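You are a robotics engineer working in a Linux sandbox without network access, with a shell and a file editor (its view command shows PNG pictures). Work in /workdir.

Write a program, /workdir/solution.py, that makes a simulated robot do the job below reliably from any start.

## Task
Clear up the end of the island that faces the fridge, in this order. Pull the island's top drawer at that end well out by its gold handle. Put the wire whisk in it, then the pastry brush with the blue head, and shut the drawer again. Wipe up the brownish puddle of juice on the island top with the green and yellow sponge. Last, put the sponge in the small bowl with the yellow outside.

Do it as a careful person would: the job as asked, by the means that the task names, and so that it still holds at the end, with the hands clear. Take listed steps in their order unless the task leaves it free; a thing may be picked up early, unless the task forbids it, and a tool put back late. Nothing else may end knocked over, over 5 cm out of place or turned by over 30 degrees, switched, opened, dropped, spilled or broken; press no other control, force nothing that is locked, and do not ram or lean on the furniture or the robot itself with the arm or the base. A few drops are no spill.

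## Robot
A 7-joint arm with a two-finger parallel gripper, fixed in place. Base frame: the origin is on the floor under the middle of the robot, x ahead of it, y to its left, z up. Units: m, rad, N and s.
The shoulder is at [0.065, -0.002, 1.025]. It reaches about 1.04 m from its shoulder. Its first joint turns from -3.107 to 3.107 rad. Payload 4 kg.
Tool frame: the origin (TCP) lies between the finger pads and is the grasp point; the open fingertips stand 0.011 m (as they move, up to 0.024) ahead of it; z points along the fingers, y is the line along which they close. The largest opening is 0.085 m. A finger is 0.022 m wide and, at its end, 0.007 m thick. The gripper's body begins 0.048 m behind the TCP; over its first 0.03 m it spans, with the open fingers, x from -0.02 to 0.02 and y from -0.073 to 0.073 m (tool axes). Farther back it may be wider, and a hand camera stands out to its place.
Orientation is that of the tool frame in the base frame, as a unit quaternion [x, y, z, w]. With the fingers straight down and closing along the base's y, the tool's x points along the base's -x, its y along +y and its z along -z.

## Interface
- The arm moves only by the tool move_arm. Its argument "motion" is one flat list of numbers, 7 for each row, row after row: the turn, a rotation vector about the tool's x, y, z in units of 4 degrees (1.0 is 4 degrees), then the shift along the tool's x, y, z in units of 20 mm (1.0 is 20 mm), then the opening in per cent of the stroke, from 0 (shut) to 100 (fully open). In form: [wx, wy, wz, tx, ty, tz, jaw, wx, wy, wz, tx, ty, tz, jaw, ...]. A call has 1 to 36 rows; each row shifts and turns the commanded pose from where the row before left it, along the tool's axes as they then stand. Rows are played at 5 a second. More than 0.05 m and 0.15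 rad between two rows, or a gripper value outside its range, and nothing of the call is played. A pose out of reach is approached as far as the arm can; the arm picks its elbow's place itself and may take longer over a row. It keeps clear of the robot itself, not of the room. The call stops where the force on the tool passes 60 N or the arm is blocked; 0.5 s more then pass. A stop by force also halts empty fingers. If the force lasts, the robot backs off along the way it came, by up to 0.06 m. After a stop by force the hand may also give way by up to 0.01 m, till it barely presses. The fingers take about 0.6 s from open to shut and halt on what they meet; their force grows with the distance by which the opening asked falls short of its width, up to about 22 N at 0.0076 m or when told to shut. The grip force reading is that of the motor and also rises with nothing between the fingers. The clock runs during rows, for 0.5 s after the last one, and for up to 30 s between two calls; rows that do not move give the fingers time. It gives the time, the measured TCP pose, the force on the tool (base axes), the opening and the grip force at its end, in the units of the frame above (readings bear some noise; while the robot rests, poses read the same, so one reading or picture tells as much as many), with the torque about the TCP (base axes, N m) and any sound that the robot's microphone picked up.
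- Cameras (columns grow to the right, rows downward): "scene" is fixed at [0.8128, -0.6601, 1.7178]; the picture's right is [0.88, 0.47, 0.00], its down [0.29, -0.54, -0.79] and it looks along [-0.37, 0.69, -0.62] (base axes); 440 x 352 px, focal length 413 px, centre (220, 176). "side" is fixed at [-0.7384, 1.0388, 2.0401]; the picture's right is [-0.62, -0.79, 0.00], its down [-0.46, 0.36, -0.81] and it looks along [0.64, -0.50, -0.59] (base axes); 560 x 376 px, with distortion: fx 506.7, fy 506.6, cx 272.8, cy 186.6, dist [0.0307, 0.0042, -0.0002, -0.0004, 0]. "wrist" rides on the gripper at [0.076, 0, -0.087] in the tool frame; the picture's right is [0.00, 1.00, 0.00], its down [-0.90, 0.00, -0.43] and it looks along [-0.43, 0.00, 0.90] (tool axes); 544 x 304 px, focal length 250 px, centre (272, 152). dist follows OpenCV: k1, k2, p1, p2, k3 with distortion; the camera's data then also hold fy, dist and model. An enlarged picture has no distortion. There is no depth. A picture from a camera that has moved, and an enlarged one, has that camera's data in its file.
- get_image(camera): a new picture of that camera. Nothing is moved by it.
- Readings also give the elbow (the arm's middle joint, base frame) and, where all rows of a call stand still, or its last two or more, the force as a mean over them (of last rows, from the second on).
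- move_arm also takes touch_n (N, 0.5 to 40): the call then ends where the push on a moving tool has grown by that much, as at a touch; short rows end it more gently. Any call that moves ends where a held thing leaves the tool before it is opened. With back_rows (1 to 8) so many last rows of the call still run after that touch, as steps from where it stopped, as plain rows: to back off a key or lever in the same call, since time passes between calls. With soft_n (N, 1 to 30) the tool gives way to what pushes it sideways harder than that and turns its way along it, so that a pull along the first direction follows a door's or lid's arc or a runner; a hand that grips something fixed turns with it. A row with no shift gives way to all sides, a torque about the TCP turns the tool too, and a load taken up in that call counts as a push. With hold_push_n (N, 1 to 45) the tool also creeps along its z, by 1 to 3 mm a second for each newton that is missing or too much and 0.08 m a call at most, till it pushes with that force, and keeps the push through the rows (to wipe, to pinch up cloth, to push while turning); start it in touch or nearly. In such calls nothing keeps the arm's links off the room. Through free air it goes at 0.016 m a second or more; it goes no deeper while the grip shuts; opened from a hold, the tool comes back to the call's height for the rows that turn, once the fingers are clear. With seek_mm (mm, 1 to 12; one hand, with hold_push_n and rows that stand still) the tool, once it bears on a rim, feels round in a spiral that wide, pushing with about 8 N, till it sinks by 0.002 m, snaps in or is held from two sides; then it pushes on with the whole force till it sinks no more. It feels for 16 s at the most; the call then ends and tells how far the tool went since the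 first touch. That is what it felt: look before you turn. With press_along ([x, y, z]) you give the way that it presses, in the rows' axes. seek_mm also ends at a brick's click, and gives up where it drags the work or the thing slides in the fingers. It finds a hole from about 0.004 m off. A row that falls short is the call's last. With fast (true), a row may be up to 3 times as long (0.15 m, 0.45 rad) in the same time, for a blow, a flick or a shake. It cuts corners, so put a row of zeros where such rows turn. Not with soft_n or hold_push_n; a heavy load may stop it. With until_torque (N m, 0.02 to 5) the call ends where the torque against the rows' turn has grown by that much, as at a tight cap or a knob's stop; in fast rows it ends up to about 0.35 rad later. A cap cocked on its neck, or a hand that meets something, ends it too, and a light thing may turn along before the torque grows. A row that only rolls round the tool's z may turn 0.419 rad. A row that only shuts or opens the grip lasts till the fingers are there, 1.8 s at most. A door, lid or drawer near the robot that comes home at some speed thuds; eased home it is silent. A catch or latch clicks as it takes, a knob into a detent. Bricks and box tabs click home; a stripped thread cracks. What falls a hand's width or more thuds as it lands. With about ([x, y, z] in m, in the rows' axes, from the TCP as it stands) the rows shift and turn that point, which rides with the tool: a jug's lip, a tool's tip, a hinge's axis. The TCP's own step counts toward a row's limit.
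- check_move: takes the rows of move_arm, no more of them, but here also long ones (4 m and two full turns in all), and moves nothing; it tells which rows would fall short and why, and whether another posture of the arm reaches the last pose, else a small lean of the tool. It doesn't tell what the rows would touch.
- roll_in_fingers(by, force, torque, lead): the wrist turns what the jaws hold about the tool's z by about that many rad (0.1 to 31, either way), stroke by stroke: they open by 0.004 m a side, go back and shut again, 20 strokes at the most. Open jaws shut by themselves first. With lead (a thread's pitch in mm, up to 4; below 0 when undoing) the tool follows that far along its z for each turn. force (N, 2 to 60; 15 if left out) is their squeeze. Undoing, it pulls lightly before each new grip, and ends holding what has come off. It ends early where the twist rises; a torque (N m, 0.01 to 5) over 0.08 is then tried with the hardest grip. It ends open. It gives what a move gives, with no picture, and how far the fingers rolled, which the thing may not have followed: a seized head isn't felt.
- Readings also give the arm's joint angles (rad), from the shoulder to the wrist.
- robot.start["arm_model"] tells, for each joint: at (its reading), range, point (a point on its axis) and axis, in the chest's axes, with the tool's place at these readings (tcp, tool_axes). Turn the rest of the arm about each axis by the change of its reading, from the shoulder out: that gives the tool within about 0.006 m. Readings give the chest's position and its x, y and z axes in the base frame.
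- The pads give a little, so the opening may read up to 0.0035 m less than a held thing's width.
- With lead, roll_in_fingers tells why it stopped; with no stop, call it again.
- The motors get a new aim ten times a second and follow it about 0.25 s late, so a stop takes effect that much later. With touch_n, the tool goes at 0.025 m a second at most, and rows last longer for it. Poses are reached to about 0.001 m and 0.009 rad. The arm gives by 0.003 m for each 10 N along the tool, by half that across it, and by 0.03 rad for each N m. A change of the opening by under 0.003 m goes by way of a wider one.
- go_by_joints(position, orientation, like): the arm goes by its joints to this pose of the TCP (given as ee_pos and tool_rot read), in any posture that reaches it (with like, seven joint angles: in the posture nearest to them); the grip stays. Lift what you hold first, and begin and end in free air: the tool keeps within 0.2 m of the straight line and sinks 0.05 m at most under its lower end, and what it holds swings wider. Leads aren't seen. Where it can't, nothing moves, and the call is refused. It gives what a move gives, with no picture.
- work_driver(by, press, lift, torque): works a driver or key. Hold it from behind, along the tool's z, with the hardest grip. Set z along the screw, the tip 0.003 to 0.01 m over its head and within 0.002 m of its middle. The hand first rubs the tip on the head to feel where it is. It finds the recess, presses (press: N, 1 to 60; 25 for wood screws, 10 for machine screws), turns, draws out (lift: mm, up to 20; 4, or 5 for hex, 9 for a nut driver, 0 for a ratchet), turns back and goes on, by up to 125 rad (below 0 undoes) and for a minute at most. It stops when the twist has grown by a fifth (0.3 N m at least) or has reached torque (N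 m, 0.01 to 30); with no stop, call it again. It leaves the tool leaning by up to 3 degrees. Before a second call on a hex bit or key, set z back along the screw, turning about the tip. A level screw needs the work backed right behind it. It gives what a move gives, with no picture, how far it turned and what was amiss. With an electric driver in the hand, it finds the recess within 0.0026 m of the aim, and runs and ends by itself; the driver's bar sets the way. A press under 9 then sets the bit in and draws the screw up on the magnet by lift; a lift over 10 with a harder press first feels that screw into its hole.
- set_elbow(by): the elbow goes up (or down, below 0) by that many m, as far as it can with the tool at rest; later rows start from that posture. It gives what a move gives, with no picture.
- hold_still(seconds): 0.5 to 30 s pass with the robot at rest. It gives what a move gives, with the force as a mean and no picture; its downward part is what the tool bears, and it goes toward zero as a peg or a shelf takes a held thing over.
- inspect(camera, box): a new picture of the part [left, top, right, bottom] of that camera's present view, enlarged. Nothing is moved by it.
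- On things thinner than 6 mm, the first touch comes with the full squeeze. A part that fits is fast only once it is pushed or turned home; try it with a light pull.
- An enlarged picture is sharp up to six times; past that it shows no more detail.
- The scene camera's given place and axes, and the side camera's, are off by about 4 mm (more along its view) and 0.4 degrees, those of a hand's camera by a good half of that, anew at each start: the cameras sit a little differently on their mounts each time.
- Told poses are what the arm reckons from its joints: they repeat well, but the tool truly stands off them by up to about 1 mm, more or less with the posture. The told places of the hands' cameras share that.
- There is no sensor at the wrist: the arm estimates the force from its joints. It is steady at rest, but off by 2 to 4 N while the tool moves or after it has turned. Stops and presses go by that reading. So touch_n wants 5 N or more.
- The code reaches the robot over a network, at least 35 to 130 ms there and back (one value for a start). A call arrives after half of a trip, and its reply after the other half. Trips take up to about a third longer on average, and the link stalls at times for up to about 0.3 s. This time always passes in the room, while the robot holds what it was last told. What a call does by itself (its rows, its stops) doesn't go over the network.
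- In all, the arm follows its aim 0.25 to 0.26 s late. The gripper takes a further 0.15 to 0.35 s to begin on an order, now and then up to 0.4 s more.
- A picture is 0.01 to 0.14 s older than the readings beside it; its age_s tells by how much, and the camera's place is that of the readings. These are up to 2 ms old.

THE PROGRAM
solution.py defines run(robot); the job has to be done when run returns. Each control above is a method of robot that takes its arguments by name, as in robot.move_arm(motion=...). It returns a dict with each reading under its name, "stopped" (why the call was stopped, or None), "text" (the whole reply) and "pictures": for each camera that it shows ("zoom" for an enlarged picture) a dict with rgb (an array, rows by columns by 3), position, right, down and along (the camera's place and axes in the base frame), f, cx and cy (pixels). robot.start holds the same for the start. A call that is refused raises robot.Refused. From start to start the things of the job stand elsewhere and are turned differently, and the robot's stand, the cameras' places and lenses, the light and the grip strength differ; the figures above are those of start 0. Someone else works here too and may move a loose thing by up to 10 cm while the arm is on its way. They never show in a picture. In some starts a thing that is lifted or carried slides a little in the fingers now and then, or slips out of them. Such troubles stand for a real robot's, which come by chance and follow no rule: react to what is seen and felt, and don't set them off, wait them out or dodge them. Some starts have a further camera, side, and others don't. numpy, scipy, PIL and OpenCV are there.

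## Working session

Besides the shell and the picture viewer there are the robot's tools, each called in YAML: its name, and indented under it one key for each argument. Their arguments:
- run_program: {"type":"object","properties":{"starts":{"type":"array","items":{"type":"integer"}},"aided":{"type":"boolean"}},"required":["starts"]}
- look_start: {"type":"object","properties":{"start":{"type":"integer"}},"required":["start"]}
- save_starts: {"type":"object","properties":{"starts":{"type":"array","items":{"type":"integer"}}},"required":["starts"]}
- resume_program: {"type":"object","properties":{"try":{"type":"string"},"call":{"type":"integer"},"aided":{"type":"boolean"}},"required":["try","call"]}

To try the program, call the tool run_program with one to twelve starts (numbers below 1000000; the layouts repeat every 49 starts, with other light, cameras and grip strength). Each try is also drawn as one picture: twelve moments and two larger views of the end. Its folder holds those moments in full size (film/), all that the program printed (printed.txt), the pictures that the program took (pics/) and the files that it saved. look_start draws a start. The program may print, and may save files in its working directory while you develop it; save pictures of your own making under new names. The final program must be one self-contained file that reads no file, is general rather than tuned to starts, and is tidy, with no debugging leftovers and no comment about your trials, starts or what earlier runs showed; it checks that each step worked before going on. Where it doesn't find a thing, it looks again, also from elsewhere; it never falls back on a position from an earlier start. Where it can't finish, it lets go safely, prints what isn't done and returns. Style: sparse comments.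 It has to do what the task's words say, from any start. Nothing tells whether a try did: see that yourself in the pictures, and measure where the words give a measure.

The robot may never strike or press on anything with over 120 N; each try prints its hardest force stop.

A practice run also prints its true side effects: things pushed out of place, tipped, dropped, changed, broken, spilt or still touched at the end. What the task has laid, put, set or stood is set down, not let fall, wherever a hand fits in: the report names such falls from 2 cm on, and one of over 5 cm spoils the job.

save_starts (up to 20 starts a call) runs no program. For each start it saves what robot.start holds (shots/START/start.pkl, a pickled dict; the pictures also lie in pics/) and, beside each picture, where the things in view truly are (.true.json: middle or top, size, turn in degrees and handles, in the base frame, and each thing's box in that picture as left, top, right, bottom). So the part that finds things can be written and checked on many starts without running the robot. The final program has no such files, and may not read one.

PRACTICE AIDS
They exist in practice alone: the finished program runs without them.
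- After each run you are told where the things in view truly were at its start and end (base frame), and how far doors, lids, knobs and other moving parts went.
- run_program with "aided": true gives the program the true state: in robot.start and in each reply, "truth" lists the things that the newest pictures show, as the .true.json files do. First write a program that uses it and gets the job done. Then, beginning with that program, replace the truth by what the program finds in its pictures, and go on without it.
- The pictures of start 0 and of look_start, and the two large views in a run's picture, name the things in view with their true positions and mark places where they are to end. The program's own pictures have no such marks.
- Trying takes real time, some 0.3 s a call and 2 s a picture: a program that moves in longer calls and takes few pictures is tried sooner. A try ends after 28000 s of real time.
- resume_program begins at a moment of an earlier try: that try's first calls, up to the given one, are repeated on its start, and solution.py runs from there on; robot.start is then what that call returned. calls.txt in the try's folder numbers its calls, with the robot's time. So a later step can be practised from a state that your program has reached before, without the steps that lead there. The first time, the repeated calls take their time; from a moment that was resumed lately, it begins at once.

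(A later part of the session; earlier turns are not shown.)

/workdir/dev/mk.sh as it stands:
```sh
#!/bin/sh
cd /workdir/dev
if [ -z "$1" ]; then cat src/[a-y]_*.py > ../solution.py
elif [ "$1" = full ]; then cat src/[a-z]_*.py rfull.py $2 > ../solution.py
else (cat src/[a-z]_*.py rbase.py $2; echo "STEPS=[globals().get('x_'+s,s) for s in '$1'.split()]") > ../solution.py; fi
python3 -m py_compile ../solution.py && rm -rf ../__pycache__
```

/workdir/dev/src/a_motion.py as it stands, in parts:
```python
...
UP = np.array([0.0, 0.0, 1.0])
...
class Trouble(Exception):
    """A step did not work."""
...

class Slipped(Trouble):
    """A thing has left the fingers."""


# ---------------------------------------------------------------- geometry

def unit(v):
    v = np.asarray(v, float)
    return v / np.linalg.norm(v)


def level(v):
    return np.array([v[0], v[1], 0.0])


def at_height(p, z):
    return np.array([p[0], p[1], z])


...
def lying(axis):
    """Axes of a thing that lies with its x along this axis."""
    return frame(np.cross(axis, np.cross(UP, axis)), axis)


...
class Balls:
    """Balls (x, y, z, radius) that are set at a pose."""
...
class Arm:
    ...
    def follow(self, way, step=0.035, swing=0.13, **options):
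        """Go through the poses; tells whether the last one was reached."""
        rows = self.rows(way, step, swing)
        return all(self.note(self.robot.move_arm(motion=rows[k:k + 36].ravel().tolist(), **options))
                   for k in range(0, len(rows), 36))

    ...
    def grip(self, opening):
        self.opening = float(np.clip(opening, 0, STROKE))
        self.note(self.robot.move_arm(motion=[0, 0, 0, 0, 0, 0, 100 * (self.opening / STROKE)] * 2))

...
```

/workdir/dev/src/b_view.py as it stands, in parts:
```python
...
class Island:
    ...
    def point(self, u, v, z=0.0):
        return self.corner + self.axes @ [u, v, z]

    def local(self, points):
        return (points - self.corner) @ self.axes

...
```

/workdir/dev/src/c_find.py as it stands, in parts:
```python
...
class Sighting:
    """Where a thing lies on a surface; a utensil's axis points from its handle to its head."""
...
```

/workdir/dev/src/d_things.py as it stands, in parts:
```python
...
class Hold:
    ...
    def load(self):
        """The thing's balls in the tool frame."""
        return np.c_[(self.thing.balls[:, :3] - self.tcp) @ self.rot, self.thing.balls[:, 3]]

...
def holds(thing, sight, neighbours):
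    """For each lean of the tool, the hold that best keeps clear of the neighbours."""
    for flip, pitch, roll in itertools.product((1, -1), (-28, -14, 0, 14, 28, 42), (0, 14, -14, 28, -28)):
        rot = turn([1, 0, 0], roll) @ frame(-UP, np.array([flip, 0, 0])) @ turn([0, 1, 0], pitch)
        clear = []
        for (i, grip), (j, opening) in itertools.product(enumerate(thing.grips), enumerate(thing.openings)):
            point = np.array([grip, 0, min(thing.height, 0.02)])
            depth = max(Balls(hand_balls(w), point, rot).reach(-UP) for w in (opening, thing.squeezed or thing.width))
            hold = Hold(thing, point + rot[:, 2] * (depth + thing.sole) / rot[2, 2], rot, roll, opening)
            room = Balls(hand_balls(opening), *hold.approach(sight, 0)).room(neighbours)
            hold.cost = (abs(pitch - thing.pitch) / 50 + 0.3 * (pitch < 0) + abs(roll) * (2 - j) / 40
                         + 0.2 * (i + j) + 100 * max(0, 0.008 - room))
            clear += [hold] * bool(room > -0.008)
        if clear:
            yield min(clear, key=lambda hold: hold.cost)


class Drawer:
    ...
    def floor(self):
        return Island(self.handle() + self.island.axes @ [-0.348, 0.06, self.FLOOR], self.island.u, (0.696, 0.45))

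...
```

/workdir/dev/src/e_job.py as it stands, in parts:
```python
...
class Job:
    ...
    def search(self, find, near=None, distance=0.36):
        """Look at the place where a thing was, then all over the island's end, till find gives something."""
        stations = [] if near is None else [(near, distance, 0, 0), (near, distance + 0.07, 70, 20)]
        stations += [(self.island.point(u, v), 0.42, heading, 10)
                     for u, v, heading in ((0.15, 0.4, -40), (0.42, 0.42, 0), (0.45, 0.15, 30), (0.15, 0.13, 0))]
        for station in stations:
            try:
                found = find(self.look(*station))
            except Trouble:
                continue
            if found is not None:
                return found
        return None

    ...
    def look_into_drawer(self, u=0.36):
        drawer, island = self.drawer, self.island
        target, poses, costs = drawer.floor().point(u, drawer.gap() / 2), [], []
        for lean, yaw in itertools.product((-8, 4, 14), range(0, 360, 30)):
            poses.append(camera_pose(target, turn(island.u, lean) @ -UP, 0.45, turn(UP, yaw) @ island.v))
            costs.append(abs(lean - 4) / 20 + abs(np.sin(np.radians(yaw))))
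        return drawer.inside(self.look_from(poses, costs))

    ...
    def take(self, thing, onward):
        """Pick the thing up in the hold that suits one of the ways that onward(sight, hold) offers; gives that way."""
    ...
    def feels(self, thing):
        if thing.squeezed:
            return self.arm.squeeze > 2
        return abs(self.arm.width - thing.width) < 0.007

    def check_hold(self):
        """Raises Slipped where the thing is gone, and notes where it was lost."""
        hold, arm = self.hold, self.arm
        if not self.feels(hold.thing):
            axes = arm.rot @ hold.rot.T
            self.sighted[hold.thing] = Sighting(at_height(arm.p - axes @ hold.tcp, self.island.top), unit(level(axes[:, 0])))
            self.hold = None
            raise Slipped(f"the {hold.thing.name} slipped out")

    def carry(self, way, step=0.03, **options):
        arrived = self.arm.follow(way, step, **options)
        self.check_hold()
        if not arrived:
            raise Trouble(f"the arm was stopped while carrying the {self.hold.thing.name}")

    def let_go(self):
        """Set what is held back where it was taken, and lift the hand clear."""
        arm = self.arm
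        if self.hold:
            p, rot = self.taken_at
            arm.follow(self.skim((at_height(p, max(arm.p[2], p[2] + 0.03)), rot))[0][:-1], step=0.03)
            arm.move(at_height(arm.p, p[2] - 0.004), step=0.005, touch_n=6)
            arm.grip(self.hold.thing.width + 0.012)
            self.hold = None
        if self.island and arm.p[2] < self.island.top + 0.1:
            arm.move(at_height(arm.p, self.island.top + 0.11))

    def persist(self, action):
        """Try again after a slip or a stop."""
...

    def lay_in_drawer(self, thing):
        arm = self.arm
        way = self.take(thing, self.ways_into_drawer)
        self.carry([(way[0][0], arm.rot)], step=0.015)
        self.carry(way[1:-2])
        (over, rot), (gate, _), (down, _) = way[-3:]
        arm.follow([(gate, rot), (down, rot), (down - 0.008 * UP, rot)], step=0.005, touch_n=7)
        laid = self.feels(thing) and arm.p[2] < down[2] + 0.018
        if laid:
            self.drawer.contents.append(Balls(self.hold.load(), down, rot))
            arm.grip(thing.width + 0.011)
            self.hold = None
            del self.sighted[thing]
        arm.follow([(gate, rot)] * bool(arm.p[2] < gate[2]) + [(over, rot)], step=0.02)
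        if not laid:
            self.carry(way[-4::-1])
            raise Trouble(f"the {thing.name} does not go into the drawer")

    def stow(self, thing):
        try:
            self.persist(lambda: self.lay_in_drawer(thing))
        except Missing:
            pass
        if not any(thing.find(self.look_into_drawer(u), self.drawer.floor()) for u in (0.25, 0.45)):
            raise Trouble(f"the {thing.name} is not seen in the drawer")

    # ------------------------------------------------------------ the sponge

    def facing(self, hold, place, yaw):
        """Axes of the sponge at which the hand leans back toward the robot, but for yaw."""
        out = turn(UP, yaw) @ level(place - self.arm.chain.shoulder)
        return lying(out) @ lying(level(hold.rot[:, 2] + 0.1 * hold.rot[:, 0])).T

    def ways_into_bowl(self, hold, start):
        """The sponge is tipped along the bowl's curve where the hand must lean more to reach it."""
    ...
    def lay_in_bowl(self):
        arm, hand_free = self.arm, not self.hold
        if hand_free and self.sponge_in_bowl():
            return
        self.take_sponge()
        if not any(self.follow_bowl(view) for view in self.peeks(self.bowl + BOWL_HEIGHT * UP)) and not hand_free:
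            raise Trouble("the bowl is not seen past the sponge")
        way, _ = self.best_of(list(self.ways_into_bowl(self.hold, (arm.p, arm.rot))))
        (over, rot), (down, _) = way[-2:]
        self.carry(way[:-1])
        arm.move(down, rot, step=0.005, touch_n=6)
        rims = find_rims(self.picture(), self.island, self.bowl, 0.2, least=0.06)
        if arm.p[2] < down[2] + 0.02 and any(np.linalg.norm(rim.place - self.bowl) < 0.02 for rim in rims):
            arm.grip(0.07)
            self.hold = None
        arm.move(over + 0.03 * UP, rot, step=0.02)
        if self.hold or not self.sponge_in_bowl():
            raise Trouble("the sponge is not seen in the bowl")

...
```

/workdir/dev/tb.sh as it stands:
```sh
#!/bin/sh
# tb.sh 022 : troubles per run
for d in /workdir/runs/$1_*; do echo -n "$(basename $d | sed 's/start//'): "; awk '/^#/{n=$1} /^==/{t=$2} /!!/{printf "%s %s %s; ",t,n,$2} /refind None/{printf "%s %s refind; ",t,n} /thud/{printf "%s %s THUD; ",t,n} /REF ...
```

```bash
cd /workdir/dev; python3 - <<'E'
p='src/d_things.py'; s=open(p).read()
s=s.replace("(0, 14, -14, 28, -28)):","(0, 14, -14, 28, -28, 40, -40)):")
s=s.replace("+ 0.2 * (i + j) + 100 * max(0, 0.008 - room))","+ 2 * (abs(roll) > 30) + 0.2 * (i + j) + 100 * max(0, 0.008 - room))")
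open(p,'w').write(s)
p='src/e_job.py'; s=open(p).read()
s=s.replace('''        stations += [(self.island.point(u, v), 0.42, heading, 10)
                     for u, v, heading in ((0.15, 0.4, -40), (0.42, 0.42, 0), (0.45, 0.15, 30), (0.15, 0.13, 0))]
''','''        for distance, swing, slant in ((0.42, 0, 10), (0.34, 50, 24)):
            stations += [(self.island.point(u, v), distance, heading + swing, slant)
                         for u, v, heading in ((0.13, 0.44, -40), (0.42, 0.42, 0), (0.45, 0.15, 30), (0.15, 0.13, 0))]
''')
a=s.index("    def lay_in_drawer"); b=s.index("    # ------------------------------------------------------------ the sponge")
s=s[:a]+'''    def seen_in_drawer(self, thing):
        for u in (0.25, 0.45):
            sight = thing.find(self.look_into_drawer(u), self.drawer.floor())
            if sight:
                self.drawer.contents.append(Balls(thing.balls, sight.place, lying(sight.axis)))
                self.sighted.pop(thing, None)
                return True
        return False

    def lay_in_drawer(self, thing):
        arm, last = self.arm, self.sighted.get(thing)
        if last and self.island.local(last.place)[1] < 0 and self.seen_in_drawer(thing):
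            return
        way = self.take(thing, self.ways_into_drawer)
        self.carry([(way[0][0], arm.rot)], step=0.015)
        self.carry(way[1:-2])
        (over, rot), (gate, _), (down, _) = way[-3:]
        arm.follow([(gate, rot), (down, rot), (down - 0.008 * UP, rot)], step=0.005, touch_n=7)
        if self.feels(thing) and arm.p[2] < down[2] + 0.018:
            arm.grip(thing.width + 0.011)
            self.note_release()
        arm.follow([(gate, rot)] * bool(arm.p[2] < gate[2]) + [(over, rot)], step=0.02)
        if self.hold:
            self.check_hold()
            self.drawer.contents.append(Balls(self.hold.load(), down, rot))
            self.carry(way[-4::-1])
            raise Trouble(f"the {thing.name} does not go into the drawer")
        if not self.seen_in_drawer(thing):
            raise Trouble(f"the {thing.name} is not seen in the drawer")

    def stow(self, thing):
        try:
            self.persist(lambda: self.lay_in_drawer(thing))
        except Missing:
            if not self.seen_in_drawer(thing):
                raise

'''+s[b:]
a=s.index("    def check_hold"); b=s.index("    def carry")
s=s[:a]+'''    def note_release(self):
        """The held thing has left the hand: it is to be looked for under it."""
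        hold, self.hold = self.hold, None
        axes = self.arm.rot @ hold.rot.T
        place = at_height(self.arm.p - axes @ hold.tcp, self.island.top)
        self.sighted[hold.thing] = Sighting(place, unit(level(axes[:, 0])))

    def check_hold(self):
        thing = self.hold.thing
        if not self.feels(thing):
            self.note_release()
            raise Trouble(f"the {thing.name} slipped out")

'''+s[b:]
s=s.replace('''            arm.grip(self.hold.thing.width + 0.012)
            self.hold = None
''','''            arm.grip(self.hold.thing.width + 0.012)
            self.note_release()
''').replace('''            arm.grip(0.07)
            self.hold = None
''','''            arm.grip(0.07)
            self.note_release()
''')
open(p,'w').write(s)
p='src/a_motion.py'; s=open(p).read()
s=s.replace('''class Slipped(Trouble):
    """A thing has left the fingers."""


''','')
open(p,'w').write(s)
E
grep -n Slipped src/*.py; sed -i 's|/!!/{printf "%s %s %s; ",t,n,$2}|/!!/{printf "%s %s %s %s %s; ",t,n,$(NF-2),$(NF-1),$NF}|' tb.sh; ./mk.sh full
```

```text
(no output)
```

run_program:
  starts: [128,132,138,139,140,141,142,144,145,146]
  aided: true

```text
start 128: the program ran to its end; ended at 272 s after 117 calls; force stops 0; side effects: none; picture: runs/023_start128/film.png
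truly, at the start (base frame, m): left top drawer middle [0.793, -0.151, 0.766], slid to 0.0 (shut 0.0, open 0.46); whisk middle [0.696, 0.209, 0.937], turned 135.0 degrees; pastry brush middle [0.486, -0.07, 0.916], turned -92.0 degrees; sponge middle [0.626, -0.155, 0.926]; cereal bowl middle [0.927, 0.086, 0.944], turned 151.0 degrees
truly, at the end (base frame, m): left top drawer middle [0.793, -0.151, 0.766], slid to -0.0 (shut 0.0, open 0.46); whisk middle [0.766, 0.036, 0.769], turned 134.0 degrees; pastry brush middle [0.632, -0.124, 0.748], turned -45.0 degrees; sponge middle [0.935, 0.088, 0.953]; cereal bowl middle [0.927, 0.086, 0.944], turned 151.0 degrees; lemon middle [1.11, 0.05, 0.938], turned -45.0 degrees; apple middle [0.939, 0.392, 0.955], turned -45.0 degrees; serving bowl middle [0.969, 0.375, 0.96], turned -45.0 degrees; orange middle [1.007, 0.367, 0.956], turned -6.0 degrees; water jug middle [1.145, 0.198, 1.015], turned -105.0 degrees; kitchen scale middle [1.089, -0.141, 0.919], turned -45.0 degrees
truly, parts that move: left top drawer slides from 0 (shut) to 460 (open) mm: 0 at the start, 0 to 396.5 on the way, -0 at the end; kitchen scale tare button slides from 0 (shut) to 2 (open) mm: -0 at the start, -0 to -0 on the way, -0 at the end; left pantry door turns from 0 (shut) to 95 (open) degrees: 0 at the start, 0 to 0 on the way, 0 at the end; right pantry door turns from 0 (shut) to 105 (open) degrees: 0 at the start, 0 to 0 on the way, 0 at the end; dial turns from 0 (shut) to 355 (open) degrees: 0 at the start, 0 to 0 on the way, 0 at the end
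15 22 22 18 12 18 10 All done.

start 132: the program ran to its end; ended at 277 s after 135 calls; force stops 0; side effects: none; picture: runs/023_start132/film.png
truly, at the start (base frame, m): left top drawer middle [0.318, 0.604, 0.766], slid to 0.0 (shut 0.0, open 0.46); whisk middle [0.029, 0.831, 0.937], turned 0.0 degrees; pastry brush middle [0.044, 0.432, 0.916], turned 170.0 degrees; sponge middle [0.065, 0.563, 0.926]; cereal bowl middle [0.277, 0.83, 0.944], turned 166.0 degrees
truly, at the end (base frame, m): left top drawer middle [0.318, 0.604, 0.766], slid to 0.0 (shut 0.0, open 0.46); whisk middle [0.254, 0.524, 0.769], turned -4.0 degrees; pastry brush middle [0.174, 0.497, 0.748], turned 180.0 degrees; sponge middle [0.277, 0.831, 0.95]; cereal bowl middle [0.277, 0.83, 0.944], turned 166.0 degrees; lemon middle [0.4, 0.97, 0.938], turned 0.0 degrees; kitchen scale middle [0.52, 0.82, 0.919], turned 0.0 degrees; kitchen scale tare button middle [0.575, 0.734, 0.929], slid to -0.0 (shut 0.0, open 0.002); water jug middle [0.32, 1.1, 1.015], turned -60.0 degrees; serving bowl middle [0.07, 1.1, 0.96], turned 0.0 degrees
truly, parts that move: left top drawer slides from 0 (shut) to 460 (open) mm: 0 at the start, 0 to 182.5 on the way, 0 at the end; kitchen scale tare button slides from 0 (shut) to 2 (open) mm: -0 at the start, -0 to -0 on the way, -0 at the end; right pantry door turns from 0 (shut) to 105 (open) degrees: 0 at the start, 0 to 0 on the way, 0 at the end; left pantry door turns from 0 (shut) to 95 (open) degrees: 0 at the start, 0 to 0 on the way, 0 at the end; dial turns from 0 (shut) to 355 (open) degrees: 0 at the start, 0 to 0 on the way, 0 at the end
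18 26 24 21 10 24 12 All done.

start 138: the program ran to its end; ended at 272 s after 128 calls; force stops 0; side effects: none; picture: runs/023_start138/film.png
truly, at the start (base frame, m): left top drawer middle [0.652, 0.274, 0.766], slid to 0.0 (shut 0.0, open 0.46); whisk middle [0.53, 0.639, 0.937], turned 49.0 degrees; pastry brush middle [0.445, 0.302, 0.916], turned -142.0 degrees; sponge middle [0.347, 0.446, 0.926]; cereal bowl middle [0.707, 0.594, 0.944], turned -45.0 degrees
truly, at the end (base frame, m): left top drawer middle [0.652, 0.274, 0.766], slid to 0.0 (shut 0.0, open 0.46); whisk middle [0.493, 0.326, 0.769], turned 135.0 degrees; pastry brush middle [0.585, 0.198, 0.748], turned -46.0 degrees; sponge middle [0.708, 0.595, 0.95]; cereal bowl middle [0.707, 0.594, 0.944], turned -45.0 degrees; apple middle [0.797, 0.816, 0.955], turned -45.0 degrees; serving bowl middle [0.827, 0.799, 0.96], turned -45.0 degrees; lemon middle [0.969, 0.474, 0.938], turned -45.0 degrees; orange middle [0.865, 0.791, 0.956], turned -6.0 degrees; water jug middle [1.004, 0.623, 1.015], turned -105.0 degrees
truly, parts that move: left top drawer slides from 0 (shut) to 460 (open) mm: 0 at the start, 0 to 181.7 on the way, 0 at the end; kitchen scale tare button slides from 0 (shut) to 2 (open) mm: -0 at the start, -0 to -0 on the way, -0 at the end; right pantry door turns from 0 (shut) to 105 (open) degrees: 0 at the start, 0 to 0 on the way, 0 at the end; left pantry door turns from 0 (shut) to 95 (open) degrees: 0 at the start, 0 to 0 on the way, 0 at the end; dial turns from 0 (shut) to 355 (open) degrees: 0 at the start, 0 to 0 on the way, 0 at the end
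19 24 22 20 12 21 10 All done.

start 139: the program ran to its end; ended at 291 s after 124 calls; force stops 0; side effects: none; picture: runs/023_start139/film.png
truly, at the start (base frame, m): left top drawer middle [0.654, -0.268, 0.766], slid to 0.0 (shut 0.0, open 0.46); whisk middle [0.87, 0.08, 0.937], turned 0.0 degrees; pastry brush middle [0.523, 0.058, 0.916], turned -56.0 degrees; sponge middle [0.804, -0.017, 0.926]; cereal bowl middle [0.874, -0.224, 0.944], turned 112.0 degrees
truly, at the end (base frame, m): left top drawer middle [0.654, -0.268, 0.766], slid to 0.0 (shut 0.0, open 0.46); whisk middle [0.649, -0.117, 0.769], turned 90.0 degrees; pastry brush middle [0.558, -0.194, 0.748], turned 90.0 degrees; sponge middle [0.875, -0.225, 0.95]; cereal bowl middle [0.874, -0.224, 0.944], turned 112.0 degrees; lemon middle [1.02, -0.35, 0.938], turned -90.0 degrees; kitchen scale middle [0.87, -0.47, 0.919], turned -90.0 degrees; kitchen scale tare button middle [0.784, -0.525, 0.929], slid to -0.0 (shut 0.0, open 0.002); water jug middle [1.15, -0.27, 1.015], turned -150.0 degrees
truly, parts that move: left top drawer slides from 0 (shut) to 460 (open) mm: 0 at the start, 0 to 285.5 on the way, 0 at the end; right pantry door turns from 0 (shut) to 105 (open) degrees: 0 at the start, 0 to 0 on the way, 0 at the end; left pantry door turns from 0 (shut) to 95 (open) degrees: 0 at the start, 0 to 0 on the way, 0 at the end; kitchen scale tare button slides from 0 (shut) to 2 (open) mm: -0 at the start, -0 to -0 on the way, -0 at the end; dial turns from 0 (shut) to 355 (open) degrees: 0 at the start, 0 to 0 on the way, 0 at the end
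18 22 21 19 13 21 10 All done.

start 140: the program ran to its end; ended at 551 s after 270 calls; force stops 0; side effects: none; picture: runs/023_start140/film.png
truly, at the start (base frame, m): left top drawer middle [0.718, 0.554, 0.766], slid to 0.0 (shut 0.0, open 0.46); whisk middle [0.37, 0.77, 0.937], turned 90.0 degrees; pastry brush middle [0.66, 0.436, 0.916], turned 31.0 degrees; sponge middle [0.376, 0.551, 0.926]; cereal bowl middle [0.623, 0.793, 0.944], turned 81.0 degrees
truly, at the end (base frame, m): left top drawer middle [0.718, 0.554, 0.766], slid to 0.0 (shut 0.0, open 0.46); whisk middle [0.618, 0.662, 0.769], turned -1.0 degrees; pastry brush middle [0.611, 0.335, 0.915], turned 15.0 degrees; sponge middle [0.632, 0.81, 0.958]; cereal bowl middle [0.623, 0.793, 0.944], turned 81.0 degrees; lemon middle [0.8, 0.92, 0.938], turned 0.0 degrees; apple middle [0.437, 1.041, 0.955], turned 0.0 degrees; serving bowl middle [0.47, 1.05, 0.96], turned 0.0 degrees; orange middle [0.503, 1.071, 0.956], turned 39.0 degrees; water jug middle [0.72, 1.05, 1.015], turned -60.0 degrees; kitchen scale middle [0.92, 0.77, 0.919], turned 0.0 degrees
truly, parts that move: left top drawer slides from 0 (shut) to 460 (open) mm: 0 at the start, 0 to 394.9 on the way, 0 at the end; left pantry door turns from 0 (shut) to 95 (open) degrees: 0 at the start, 0 to 0 on the way, 0 at the end; right pantry door turns from 0 (shut) to 105 (open) degrees: 0 at the start, 0 to 0 on the way, 0 at the end; kitchen scale tare button slides from 0 (shut) to 2 (open) mm: -0 at the start, -0 to -0 on the way, -0 at the end; dial turns from 0 (shut) to 355 (open) degrees: 0 at the start, 0 to 0 on the way, 0 at the end
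16 21 41 149 14 19 10 Not done: putting the brush in the drawer (the brush could not be gripped)

start 141: the program ran to its end; ended at 241 s after 111 calls; force stops 0; side effects: none; picture: runs/023_start141/film.png
truly, at the start (base frame, m): left top drawer middle [0.518, 0.604, 0.766], slid to 0.0 (shut 0.0, open 0.46); whisk middle [0.17, 0.82, 0.937], turned 90.0 degrees; pastry brush middle [0.342, 0.49, 0.916], turned -67.0 degrees; sponge middle [0.161, 0.593, 0.926]; cereal bowl middle [0.425, 0.885, 0.944], turned -5.0 degrees
truly, at the end (base frame, m): left top drawer middle [0.518, 0.604, 0.766], slid to 0.0 (shut 0.0, open 0.46); whisk middle [0.331, 0.527, 0.769], turned 179.0 degrees; pastry brush middle [0.524, 0.505, 0.752], turned 0.0 degrees; sponge middle [0.431, 0.903, 0.958]; cereal bowl middle [0.425, 0.885, 0.944], turned -5.0 degrees; lemon middle [0.6, 0.97, 0.938], turned 0.0 degrees; serving bowl middle [0.27, 1.1, 0.96], turned 0.0 degrees; apple middle [0.237, 1.091, 0.955], turned 0.0 degrees; water jug middle [0.52, 1.1, 1.015], turned -60.0 degrees; orange middle [0.303, 1.121, 0.956], turned 39.0 degrees; kitchen scale middle [0.72, 0.82, 0.919], turned 0.0 degrees
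truly, parts that move: left top drawer slides from 0 (shut) to 460 (open) mm: 0 at the start, 0 to 182.5 on the way, 0 at the end; kitchen scale tare button slides from 0 (shut) to 2 (open) mm: -0 at the start, -0 to -0 on the way, -0 at the end; right pantry door turns from 0 (shut) to 105 (open) degrees: 0 at the start, 0 to 0 on the way, 0 at the end; left pantry door turns from 0 (shut) to 95 (open) degrees: 0 at the start, 0 to 0 on the way, 0 at the end; dial turns from 0 (shut) to 355 (open) degrees: 0 at the start, 0 to 0 on the way, 0 at the end
14 20 22 18 9 18 10 All done.

start 142: the program ran to its end; ended at 360 s after 190 calls; force stops 0; side effects: none; picture: runs/023_start142/film.png
truly, at the start (base frame, m): left top drawer middle [0.468, 0.654, 0.766], slid to 0.0 (shut 0.0, open 0.46); whisk middle [0.12, 0.87, 0.937], turned 90.0 degrees; pastry brush middle [0.319, 0.506, 0.916], turned -105.0 degrees; sponge middle [0.083, 0.657, 0.926]; cereal bowl middle [0.25, 0.924, 0.944], turned -3.0 degrees
truly, at the end (base frame, m): left top drawer middle [0.468, 0.654, 0.766], slid to 0.0 (shut 0.0, open 0.46); whisk middle [0.278, 0.605, 0.769], turned 179.0 degrees; pastry brush middle [0.437, 0.58, 0.748], turned 2.0 degrees; sponge middle [0.253, 0.95, 0.961]; cereal bowl middle [0.25, 0.924, 0.944], turned -3.0 degrees
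truly, parts that move: left top drawer slides from 0 (shut) to 460 (open) mm: 0 at the start, 0 to 232.5 on the way, 0 at the end; left pantry door turns from 0 (shut) to 95 (open) degrees: 0 at the start, 0 to 0 on the way, 0 at the end; right pantry door turns from 0 (shut) to 105 (open) degrees: 0 at the start, 0 to 0 on the way, 0 at the end; kitchen scale tare button slides from 0 (shut) to 2 (open) mm: -0 at the start, -0 to -0 on the way, -0 at the end
16 27 33 18 10 21 65 Not done: putting the sponge in the bowl (the sponge was not found)

start 144: the program ran to its end; ended at 297 s after 137 calls; force stops 0; side effects: none; picture: runs/023_start144/film.png
truly, at the start (base frame, m): left top drawer middle [0.368, 0.654, 0.766], slid to 0.0 (shut 0.0, open 0.46); whisk middle [0.02, 0.87, 0.937], turned 90.0 degrees; pastry brush middle [0.066, 0.506, 0.916], turned -133.0 degrees; sponge middle [0.055, 0.675, 0.926]; cereal bowl middle [0.276, 0.879, 0.944], turned 49.0 degrees
truly, at the end (base frame, m): left top drawer middle [0.368, 0.654, 0.766], slid to 0.0 (shut 0.0, open 0.46); whisk middle [0.215, 0.611, 0.769], turned -178.0 degrees; pastry brush middle [0.333, 0.579, 0.748], turned 180.0 degrees; sponge middle [0.28, 0.88, 0.951]; cereal bowl middle [0.276, 0.879, 0.944], turned 49.0 degrees; lemon middle [0.45, 1.02, 0.938], turned 0.0 degrees; kitchen scale middle [0.57, 0.87, 0.919], turned 0.0 degrees; kitchen scale tare button middle [0.625, 0.784, 0.929], slid to -0.0 (shut 0.0, open 0.002)
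truly, parts that move: left top drawer slides from 0 (shut) to 460 (open) mm: 0 at the start, 0 to 232.5 on the way, 0 at the end; kitchen scale tare button slides from 0 (shut) to 2 (open) mm: -0 at the start, -0 to -0 on the way, -0 at the end; right pantry door turns from 0 (shut) to 105 (open) degrees: 0 at the start, 0 to 0 on the way, 0 at the end; left pantry door turns from 0 (shut) to 95 (open) degrees: 0 at the start, 0 to 0 on the way, 0 at the end; dial turns from 0 (shut) to 355 (open) degrees: 0 at the start, 0 to 0 on the way, 0 at the end
22 25 23 18 10 27 12 All done.

start 145: the program ran to its end; ended at 290 s after 127 calls; force stops 0; side effects: none; picture: runs/023_start145/film.png
truly, at the start (base frame, m): left top drawer middle [0.722, 0.132, 0.766], slid to 0.0 (shut 0.0, open 0.46); whisk middle [0.629, 0.531, 0.937], turned 45.0 degrees; pastry brush middle [0.493, 0.217, 0.916], turned 150.0 degrees; sponge middle [0.463, 0.388, 0.926]; cereal bowl middle [0.785, 0.415, 0.944], turned 111.0 degrees
truly, at the end (base frame, m): left top drawer middle [0.722, 0.132, 0.766], slid to 0.0 (shut 0.0, open 0.46); whisk middle [0.588, 0.161, 0.767], turned 141.0 degrees; pastry brush middle [0.662, 0.063, 0.748], turned -44.0 degrees; sponge middle [0.792, 0.421, 0.953]; cereal bowl middle [0.785, 0.415, 0.944], turned 111.0 degrees; apple middle [0.868, 0.675, 0.955], turned -45.0 degrees; serving bowl middle [0.898, 0.658, 0.96], turned -45.0 degrees; lemon middle [1.039, 0.333, 0.938], turned -45.0 degrees; orange middle [0.936, 0.65, 0.956], turned -6.0 degrees; water jug middle [1.075, 0.481, 1.015], turned -105.0 degrees; kitchen scale middle [1.018, 0.142, 0.919], turned -45.0 degrees
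truly, parts that move: left top drawer slides from 0 (shut) to 460 (open) mm: 0 at the start, 0 to 197 on the way, 0 at the end; kitchen scale tare button slides from 0 (shut) to 2 (open) mm: -0 at the start, -0 to -0 on the way, -0 at the end; right pantry door turns from 0 (shut) to 105 (open) degrees: 0 at the start, 0 to 0 on the way, 0 at the end; left pantry door turns from 0 (shut) to 95 (open) degrees: 0 at the start, 0 to 0 on the way, 0 at the end
19 24 21 21 12 20 10 All done.

start 146: the program ran to its end; ended at 0 s after 0 calls; force stops 0; side effects: sponge was laid on the spill, not wiped over it; picture: runs/023_start146/film.png
truly, at the start (base frame, m): left top drawer middle [0.568, 0.554, 0.766], slid to 0.0 (shut 0.0, open 0.46); whisk middle [0.185, 0.751, 0.937], turned -77.0 degrees; pastry brush middle [0.355, 0.413, 0.916], turned 88.0 degrees; sponge middle [0.194, 0.4, 0.926]; cereal bowl middle [0.478, 0.775, 0.944], turned 82.0 degrees
truly, at the end (base frame, m): left top drawer middle [0.568, 0.554, 0.766], slid to 0.0 (shut 0.0, open 0.46); whisk middle [0.185, 0.751, 0.937], turned -77.0 degrees; pastry brush middle [0.355, 0.413, 0.916], turned 88.0 degrees; sponge middle [0.194, 0.4, 0.926]; cereal bowl middle [0.478, 0.775, 0.944], turned 82.0 degrees
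truly, parts that move: left top drawer slides from 0 (shut) to 460 (open) mm: 0 at the start, 0 to 0 on the way, 0 at the end
0 Not done: the whole job (the arm finds no way there)
```

```bash
cd /workdir; ls; ls dev; wc -l dev/src/*.py; cat dev/mk.sh; cat dev/src/a_motion.py
```

```text
dev
pics
runs
shots
solution.py
start0
cal.pkl
common.py
data.py
e1.py
e2.py
e3.py
e4.py
e5.py
kin0.py
lg.sh
lib0.py
m_scene.png
m_side.png
m_wrist.png
mc.py
mk.sh
mont.py
mos.py
p.out
pv.py
r1.py
rbase.py
rfull.py
src
t10.py
t11.py
t12.py
t13.py
t14.py
t15.py
t16.py
t17.py
t18.py
t19.py
t2.py
t20.py
t21.py
t22.py
t23.py
t24.py
t25.py
t26.py
t27.py
t28.py
t29.py
t3.py
t30.py
t31.py
t32.py
t33.py
t34.py
t35.py
t36.py
t37.py
t4.py
t5.py
t6.py
t7.py
t8.py
t9.py
tab.py
tb.sh
tr.py
v.png
wv.py
x1.py
  329 dev/src/a_motion.py
  243 dev/src/b_view.py
  253 dev/src/c_find.py
  167 dev/src/d_things.py
  537 dev/src/e_job.py
   23 dev/src/f_run.py
   34 dev/src/z_devlog.py
 1586 total
#!/bin/sh
cd /workdir/dev
if [ -z "$1" ]; then cat src/[a-y]_*.py > ../solution.py
elif [ "$1" = full ]; then cat src/[a-z]_*.py rfull.py $2 > ../solution.py
else (cat src/[a-z]_*.py rbase.py $2; echo "STEPS=[globals().get('x_'+s,s) for s in '$1'.split()]") > ../solution.py; fi
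python3 -m py_compile ../solution.py && rm -rf ../__pycache__
"""Clear up the island's end: whisk and brush into the drawer, wipe the juice, sponge into the bowl."""
import copy
import itertools
from dataclasses import dataclass
from typing import Callable

import cv2
import numpy as np
from scipy import ndimage, optimize, spatial
from scipy.spatial.transform import Rotation

UP = np.array([0.0, 0.0, 1.0])
STROKE = 0.085
CAMERA_AT = np.array([0.076, 0.0, -0.087])
CAMERA_TILT = 25.4


class Trouble(Exception):
    """A step did not work."""


class Missing(Trouble):
    """A thing is nowhere to be seen."""


# ---------------------------------------------------------------- geometry

def unit(v):
    v = np.asarray(v, float)
    return v / np.linalg.norm(v)


def level(v):
    return np.array([v[0], v[1], 0.0])


def at_height(p, z):
    return np.array([p[0], p[1], z])


def turn(axis, degrees):
    return Rotation.from_rotvec(unit(axis) * np.radians(degrees)).as_matrix()


def frame(z, x):
    z = unit(z)
    x = unit(x - z * (x @ z))
    return np.c_[x, np.cross(z, x), z]


def lying(axis):
    """Axes of a thing that lies with its x along this axis."""
    return frame(np.cross(axis, np.cross(UP, axis)), axis)


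def between(a, b, n):
    """n poses in even steps after pose a, up to pose b."""
    w = Rotation.from_matrix(a[1].T @ b[1]).as_rotvec()
    parts = np.arange(1, n + 1) / n
    turns = Rotation.from_rotvec(parts[:, None] * w).as_matrix()
    return [(a[0] + (b[0] - a[0]) * k, a[1] @ t) for k, t in zip(parts, turns)]


class Box:
    """A box with rounded edges, which also serves as a rod or a ball."""

    def __init__(self, low, high, origin=np.zeros(3), axes=np.eye(3), radius=0.0):
        self.low, self.high = np.array(low, float), np.array(high, float)
        self.origin, self.axes, self.radius = origin, axes, radius

    def distance(self, points):
        local = (points - self.origin) @ self.axes
        x, y, z = np.moveaxis(np.maximum(self.low - local, local - self.high), -1, 0)
        outside = np.sqrt(np.maximum(x, 0) ** 2 + np.maximum(y, 0) ** 2 + np.maximum(z, 0) ** 2)
        return outside + np.minimum(np.maximum(np.maximum(x, y), z), 0) - self.radius


class Balls:
    """Balls (x, y, z, radius) that are set at a pose."""

    def __init__(self, balls, origin, axes):
        self.centres, self.radii, self.axes = origin + balls[:, :3] @ axes.T, balls[:, 3], axes

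    def distance(self, points):
        return (np.linalg.norm(points[..., None, :] - self.centres, axis=-1) - self.radii).min(-1)

    def reach(self, direction):
        return (self.centres @ direction + self.radii).max()

    def room(self, shapes, shift=(0, 0, 0)):
        """Least distance to the shapes while the balls are moved by shift."""
        steps = np.linspace(0, 1, int(np.linalg.norm(shift) / 0.015) + 1)[:, None, None]
        return clearance(self.centres + steps * np.asarray(shift), self.radii, shapes).min()


def clearance(centres, radii, boxes):
    least = np.full(centres.shape[:-1], 1.0)
    for box in boxes:
        least = np.minimum(least, box.distance(centres))
    return (least - radii).min(-1)


# ---------------------------------------------------------------- the robot's own shape

PLATE = Box([-0.095, -0.135, 0.0], [0.162, 0.214, 0.74])
MAST = Box([-0.06, 0.167, 0.0], [-0.06, 0.167, 1.5], radius=0.035)
HEAD = Box([-0.04, 0.19, 1.54], [-0.04, 0.19, 1.54], radius=0.12)
FOOT = Box([0.06, 0.0, 0.0], [0.06, 0.0, 1.025], radius=0.07)


def tip_reach(width):
    """How far the fingertips stand ahead of the TCP at this opening."""
    return np.sqrt(0.0575 ** 2 - (width / 2 - 0.0055) ** 2) - 0.0331


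def hand_balls(width):
    """The hand as balls (x, y, z, radius) in the tool frame."""
    tip, half, swing = tip_reach(width), width / 2, 0.8 * (1 - width / STROKE)
    joint = np.array([half + 0.0257, tip - 0.0575, 0.006])
    knuckle = np.array([0.0306 + 0.0317 * np.cos(swing - 0.12), 0.0317 * np.sin(swing - 0.12) - 0.083, 0.007])
    finger = [(half + 0.004, tip - 0.004, 0.004), (half + 0.005, tip - 0.018, 0.005),
              (half + 0.009, tip - 0.036, 0.008), *np.linspace(joint, knuckle, 4)]
    balls = [(x, side * y, z, r) for y, z, r in finger for side in (1, -1) for x in (0.007, -0.007)]
    balls += [(0, 0, -0.07, 0.022), (0, 0, -0.105, 0.039), (0, 0, -0.14, 0.042), (0, 0, -0.18, 0.046),
              (0, 0, -0.22, 0.046), (0, 0, -0.26, 0.048), (0.082, 0, -0.1, 0.022), (-0.04, 0, -0.125, 0.022),
              (0.055, 0.025, -0.17, 0.025), (0.055, -0.025, -0.17, 0.025)]
    return np.array(balls)


class Chain:
    """Kinematics of the arm, for many postures at once."""

    ARM_RADII = np.array([0.055, 0.055, 0.055, 0.075, 0.055, 0.05, 0.05, 0.065])

    def __init__(self, start):
        model, chest = start["arm_model"], np.array(start["chest position"])
        self.rest = np.array(model["at"])
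        self.low, self.high = np.array(model["range"]).T
        self.points = np.array(model["point"]) + chest
        self.axes = np.array([unit(a) for a in model["axis"]])
        self.tcp = np.array(model["tcp"]) + chest
        self.tool = Rotation.from_quat(start["tool_rot"]).as_matrix()
        self.shoulder = at_height(self.points[0], self.points[1][2])

    def forward(self, q):
        change = (np.atleast_2d(q) - self.rest)[:, :, None, None]
        rot, shift = np.tile(np.eye(3), (len(change), 1, 1)), np.zeros((len(change), 3))
        points, axes = [], []
        for k, (point, axis) in enumerate(zip(self.points, self.axes)):
            points.append(rot @ point + shift)
            axes.append(rot @ axis)
            cross = np.cross(np.eye(3), axis)
            rot = rot @ (np.eye(3) + np.sin(change[:, k]) * cross + (1 - np.cos(change[:, k])) * (cross @ cross))
            shift = points[-1] - rot @ point
        return np.stack(points, 1), np.stack(axes, 1), rot @ self.tcp + shift, rot @ self.tool

    def solve(self, q, position, rot, rounds):
        for left in range(rounds, -1, -1):
            points, axes, p, r = self.forward(q)
            miss = np.c_[position - p, 0.3 * Rotation.from_matrix(rot @ r.transpose(0, 2, 1)).as_rotvec()]
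            if not left:
                return q, np.linalg.norm(miss, axis=1)
            jac = np.concatenate([np.cross(axes, p[:, None] - points), 0.3 * axes], 2)
            step = (jac @ np.linalg.solve(jac.transpose(0, 2, 1) @ jac + 2e-4 * np.eye(6), miss[:, :, None]))[:, :, 0]
            q = np.clip(q + step / np.maximum(1, 2 * np.abs(step).max(1, keepdims=True)), self.low, self.high)

    def margin(self, q):
        return np.minimum(q - self.low, self.high - q).min(-1)

    def room(self, q, boxes, hand=None):
        """Least distance of the arm to the boxes and to the robot; the hand's too if its balls are given."""
        points, _, p, r = self.forward(q)
        shoulder, elbow, wrist = points[:, 1], points[:, 3], points[:, 5]
        arm = np.stack([shoulder + (elbow - shoulder) * k for k in (0.35, 0.55, 0.75, 1)]
                       + [elbow + (wrist - elbow) * k for k in (0.25, 0.5, 0.75, 1)], 1)
        least = clearance(arm, self.ARM_RADII, [PLATE, MAST, HEAD, *boxes])
        bulk = p[:, None] + np.array([[0, 0, -0.03], [0.03, 0, -0.1], [0.02, 0, -0.19]]) @ r.transpose(0, 2, 1)
        least = np.minimum(least, clearance(bulk, 0.07, [PLATE, MAST, HEAD, FOOT]))
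        least = np.minimum(least, np.linalg.norm(bulk[:, :, None] - arm[:, None, :3], axis=-1).min((1, 2)) - 0.125)
        if hand is not None:
            least = np.minimum(least, clearance(p[:, None] + hand[:, :3] @ r.transpose(0, 2, 1), hand[:, 3], boxes))
        return least


# ---------------------------------------------------------------- motion

class Arm:
    def __init__(self, robot):
        self.robot = robot
        self.chain = Chain(robot.start)
        self.random = np.random.default_rng(0)
        self.note(robot.start)
        self.opening = min(self.width, STROKE)

    def note(self, reply):
        self.p = np.array(reply["ee_pos"])
        self.rot = Rotation.from_quat(reply["tool_rot"]).as_matrix()
        self.q = np.array(reply["joint angles"])
        self.force = np.array(reply["ft_force"])
        self.width, self.squeeze = reply["gripper_width"], reply["grip_force"]
        self.short = "out of reach" in reply["text"]
        self.stopped = reply["stopped"]
        return not (self.short or self.stopped)

    def rows(self, way, step, swing):
        rows, last = [], (self.p, self.rot)
        for goal in way:
            angle = Rotation.from_matrix(last[1].T @ goal[1]).magnitude()
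            count = int(max(np.linalg.norm(goal[0] - last[0]) / step, angle / swing)) + 1
            for pose in between(last, goal, count):
                spin = Rotation.from_matrix(last[1].T @ pose[1]).as_rotvec(degrees=True) / 4
                rows.append([*spin, *(last[1].T @ (pose[0] - last[0]) / 0.02), 100 * (self.opening / STROKE)])
                last = pose
        return np.array(rows)

    def follow(self, way, step=0.035, swing=0.13, **options):
        """Go through the poses; tells whether the last one was reached."""
        rows = self.rows(way, step, swing)
        return all(self.note(self.robot.move_arm(motion=rows[k:k + 36].ravel().tolist(), **options))
                   for k in range(0, len(rows), 36))

    def move(self, p, rot=None, **options):
        return self.follow([(p, self.rot if rot is None else rot)], **options)

    def grip(self, opening):
        self.opening = float(np.clip(opening, 0, STROKE))
        self.note(self.robot.move_arm(motion=[0, 0, 0, 0, 0, 0, 100 * (self.opening / STROKE)] * 2))

    def rank(self, ways, costs, boxes, seeds=10, stay=False):
        """Rate equally long ways of poses; gives (cost, index, first posture) of those that can be gone, best first."""
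        chain = self.chain
        if not ways:
            return []
        seeds = 1 if stay else seeds
        index = np.repeat(np.arange(len(ways)), seeds)
        places = np.array([[pose[0] for pose in way] for way in ways])
        turns = np.array([[pose[1] for pose in way] for way in ways])
        q = self.random.normal([0, 0.6, 0, 1.3, 0, 1.0, 0], [0.4, 0.3, 0.6, 0.3, 0.9, 0.4, 1.7], (len(index), 7))
        toward = places[index, 0] - chain.shoulder
        q[:, 0] += np.arctan2(toward[:, 1], toward[:, 0])
        q[::seeds] = self.q
        q = np.clip(q, chain.low, chain.high)
        first, margin, room = None, np.full(len(q), 1.0), np.full(len(q), 1.0)
        for k in range(places.shape[1]):
            q, miss = chain.solve(q, places[index, k], turns[index, k], 5 if k else 25)
            first = q if first is None else first
            margin, room = np.minimum(margin, chain.margin(q)), np.minimum(room, chain.room(q, boxes))
            keep = (miss < 0.002) & (margin > 0.03) & (room > 0)
            q, first, index, margin, room = q[keep], first[keep], index[keep], margin[keep], room[keep]
            if not len(q):
                return []
        total = (np.array(costs)[index] + 12 * np.maximum(0, 0.5 - margin) ** 2 + 40 * np.maximum(0, 0.05 - room)
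                 + 0.1 * np.linalg.norm(first - self.q, axis=1) + 0.2 * np.abs(first[:, 2]) + 0.5 * (first[:, 5] < 0))
        best = {}
        for k in np.argsort(total):
            best.setdefault(index[k], (total[k], index[k], first[k]))
        return list(best.values())

    def route(self, goal, boxes):
        """Corner postures of a clear path to the goal, from two random trees that grow toward each other."""
        chain, start, hand = self.chain, self.q, hand_balls(max(self.width, self.opening))
        ends = chain.room(np.array([start, goal]), boxes, hand) - 0.004

        def free(a, b):
            q = np.linspace(a, b, int(np.abs(b - a).max() / 0.04) + 2)
            need = np.minimum(ends[0] + 0.04 * np.abs(q - start).max(1), ends[1] + 0.04 * np.abs(q - goal).max(1))
            return (chain.room(q, boxes, hand) > np.minimum(need, 0.035)).all()

        def nearest(tree, q):
            return min(tree, key=lambda branch: np.abs(branch[-1] - q).sum())

        path, trees = [start, goal], [[[start]], [[goal]]]
        for k in range(0 if free(start, goal) else 1500):
            path = None
            aim = start + (goal - start) * self.random.uniform() + self.random.normal(0, 0.3 + k / 800, 7)
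            aim = np.clip(aim, chain.low + 0.15, chain.high - 0.15)
            branch = nearest(trees[k % 2], aim)
            new = branch[-1] + (aim - branch[-1]) * min(1, 0.4 / np.linalg.norm(aim - branch[-1]))
            if free(branch[-1], new):
                trees[k % 2].append(branch + [new])
                other = nearest(trees[1 - k % 2], new)
                if free(new, other[-1]):
                    path = (branch + [new] + other[::-1])[::-1 if k % 2 else 1]
                    break
        if path is None:
            return None
        path = [q for a, b in zip(path, path[1:]) for q in np.linspace(a, b, 5)[1:]]
        corners = [start]
        while path:
            k = next(k for k in range(len(path) - 1, -1, -1) if k == 0 or free(corners[-1], path[k]))
            corners.append(path[k])
            path = path[k + 1:]
        return corners

    def settle(self, q):
        """Take up the posture q, which is close by."""
        _, _, p, rot = self.chain.forward(q)
        try:
            return self.note(self.robot.go_by_joints(
                position=p[0].tolist(), orientation=Rotation.from_matrix(rot[0]).as_quat().tolist(), like=q.tolist()))
        except self.robot.Refused:
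            return np.linalg.norm(self.p - p[0]) < 0.01

    def travel(self, goal, boxes):
        """Take the empty hand through free air to a posture."""
        corners = self.route(goal, boxes)
        if corners is None:
            return False
        for a, b in zip(corners, corners[1:]):
            stages = np.linspace(a, b, int(np.abs((b - a) * [1, 1, 1, 1, 0.8, 0.8, 0.4]).max() / 0.8) + 2)
            for before, q in zip(stages, stages[1:]):
                _, _, p, rot = self.chain.forward(np.linspace(before, q, 5)[1:])
                arrived = self.follow(list(zip(p, rot)))
                if self.stopped or ((not arrived or np.abs(self.q - q).max() > 0.12) and not self.settle(q)):
                    return False
        return True

    def begin(self, ways, costs, boxes, seeds=10, on_the_way=None):
        """Go to the first pose of the best way; gives its index."""
        for _, index, q in self.rank(ways, costs, boxes, seeds)[:5]:
            if self.travel(q, on_the_way or boxes):
                return index
        raise Trouble("the arm finds no way there")


def camera_pose(target, along, distance, picture_up):
    """Tool pose that shows the target a little above the middle of the hand camera's picture."""
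    rot = frame(along, picture_up) @ turn([0, 1, 0], CAMERA_TILT - 6)
    return target - unit(along) * distance - rot @ CAMERA_AT, rot
```

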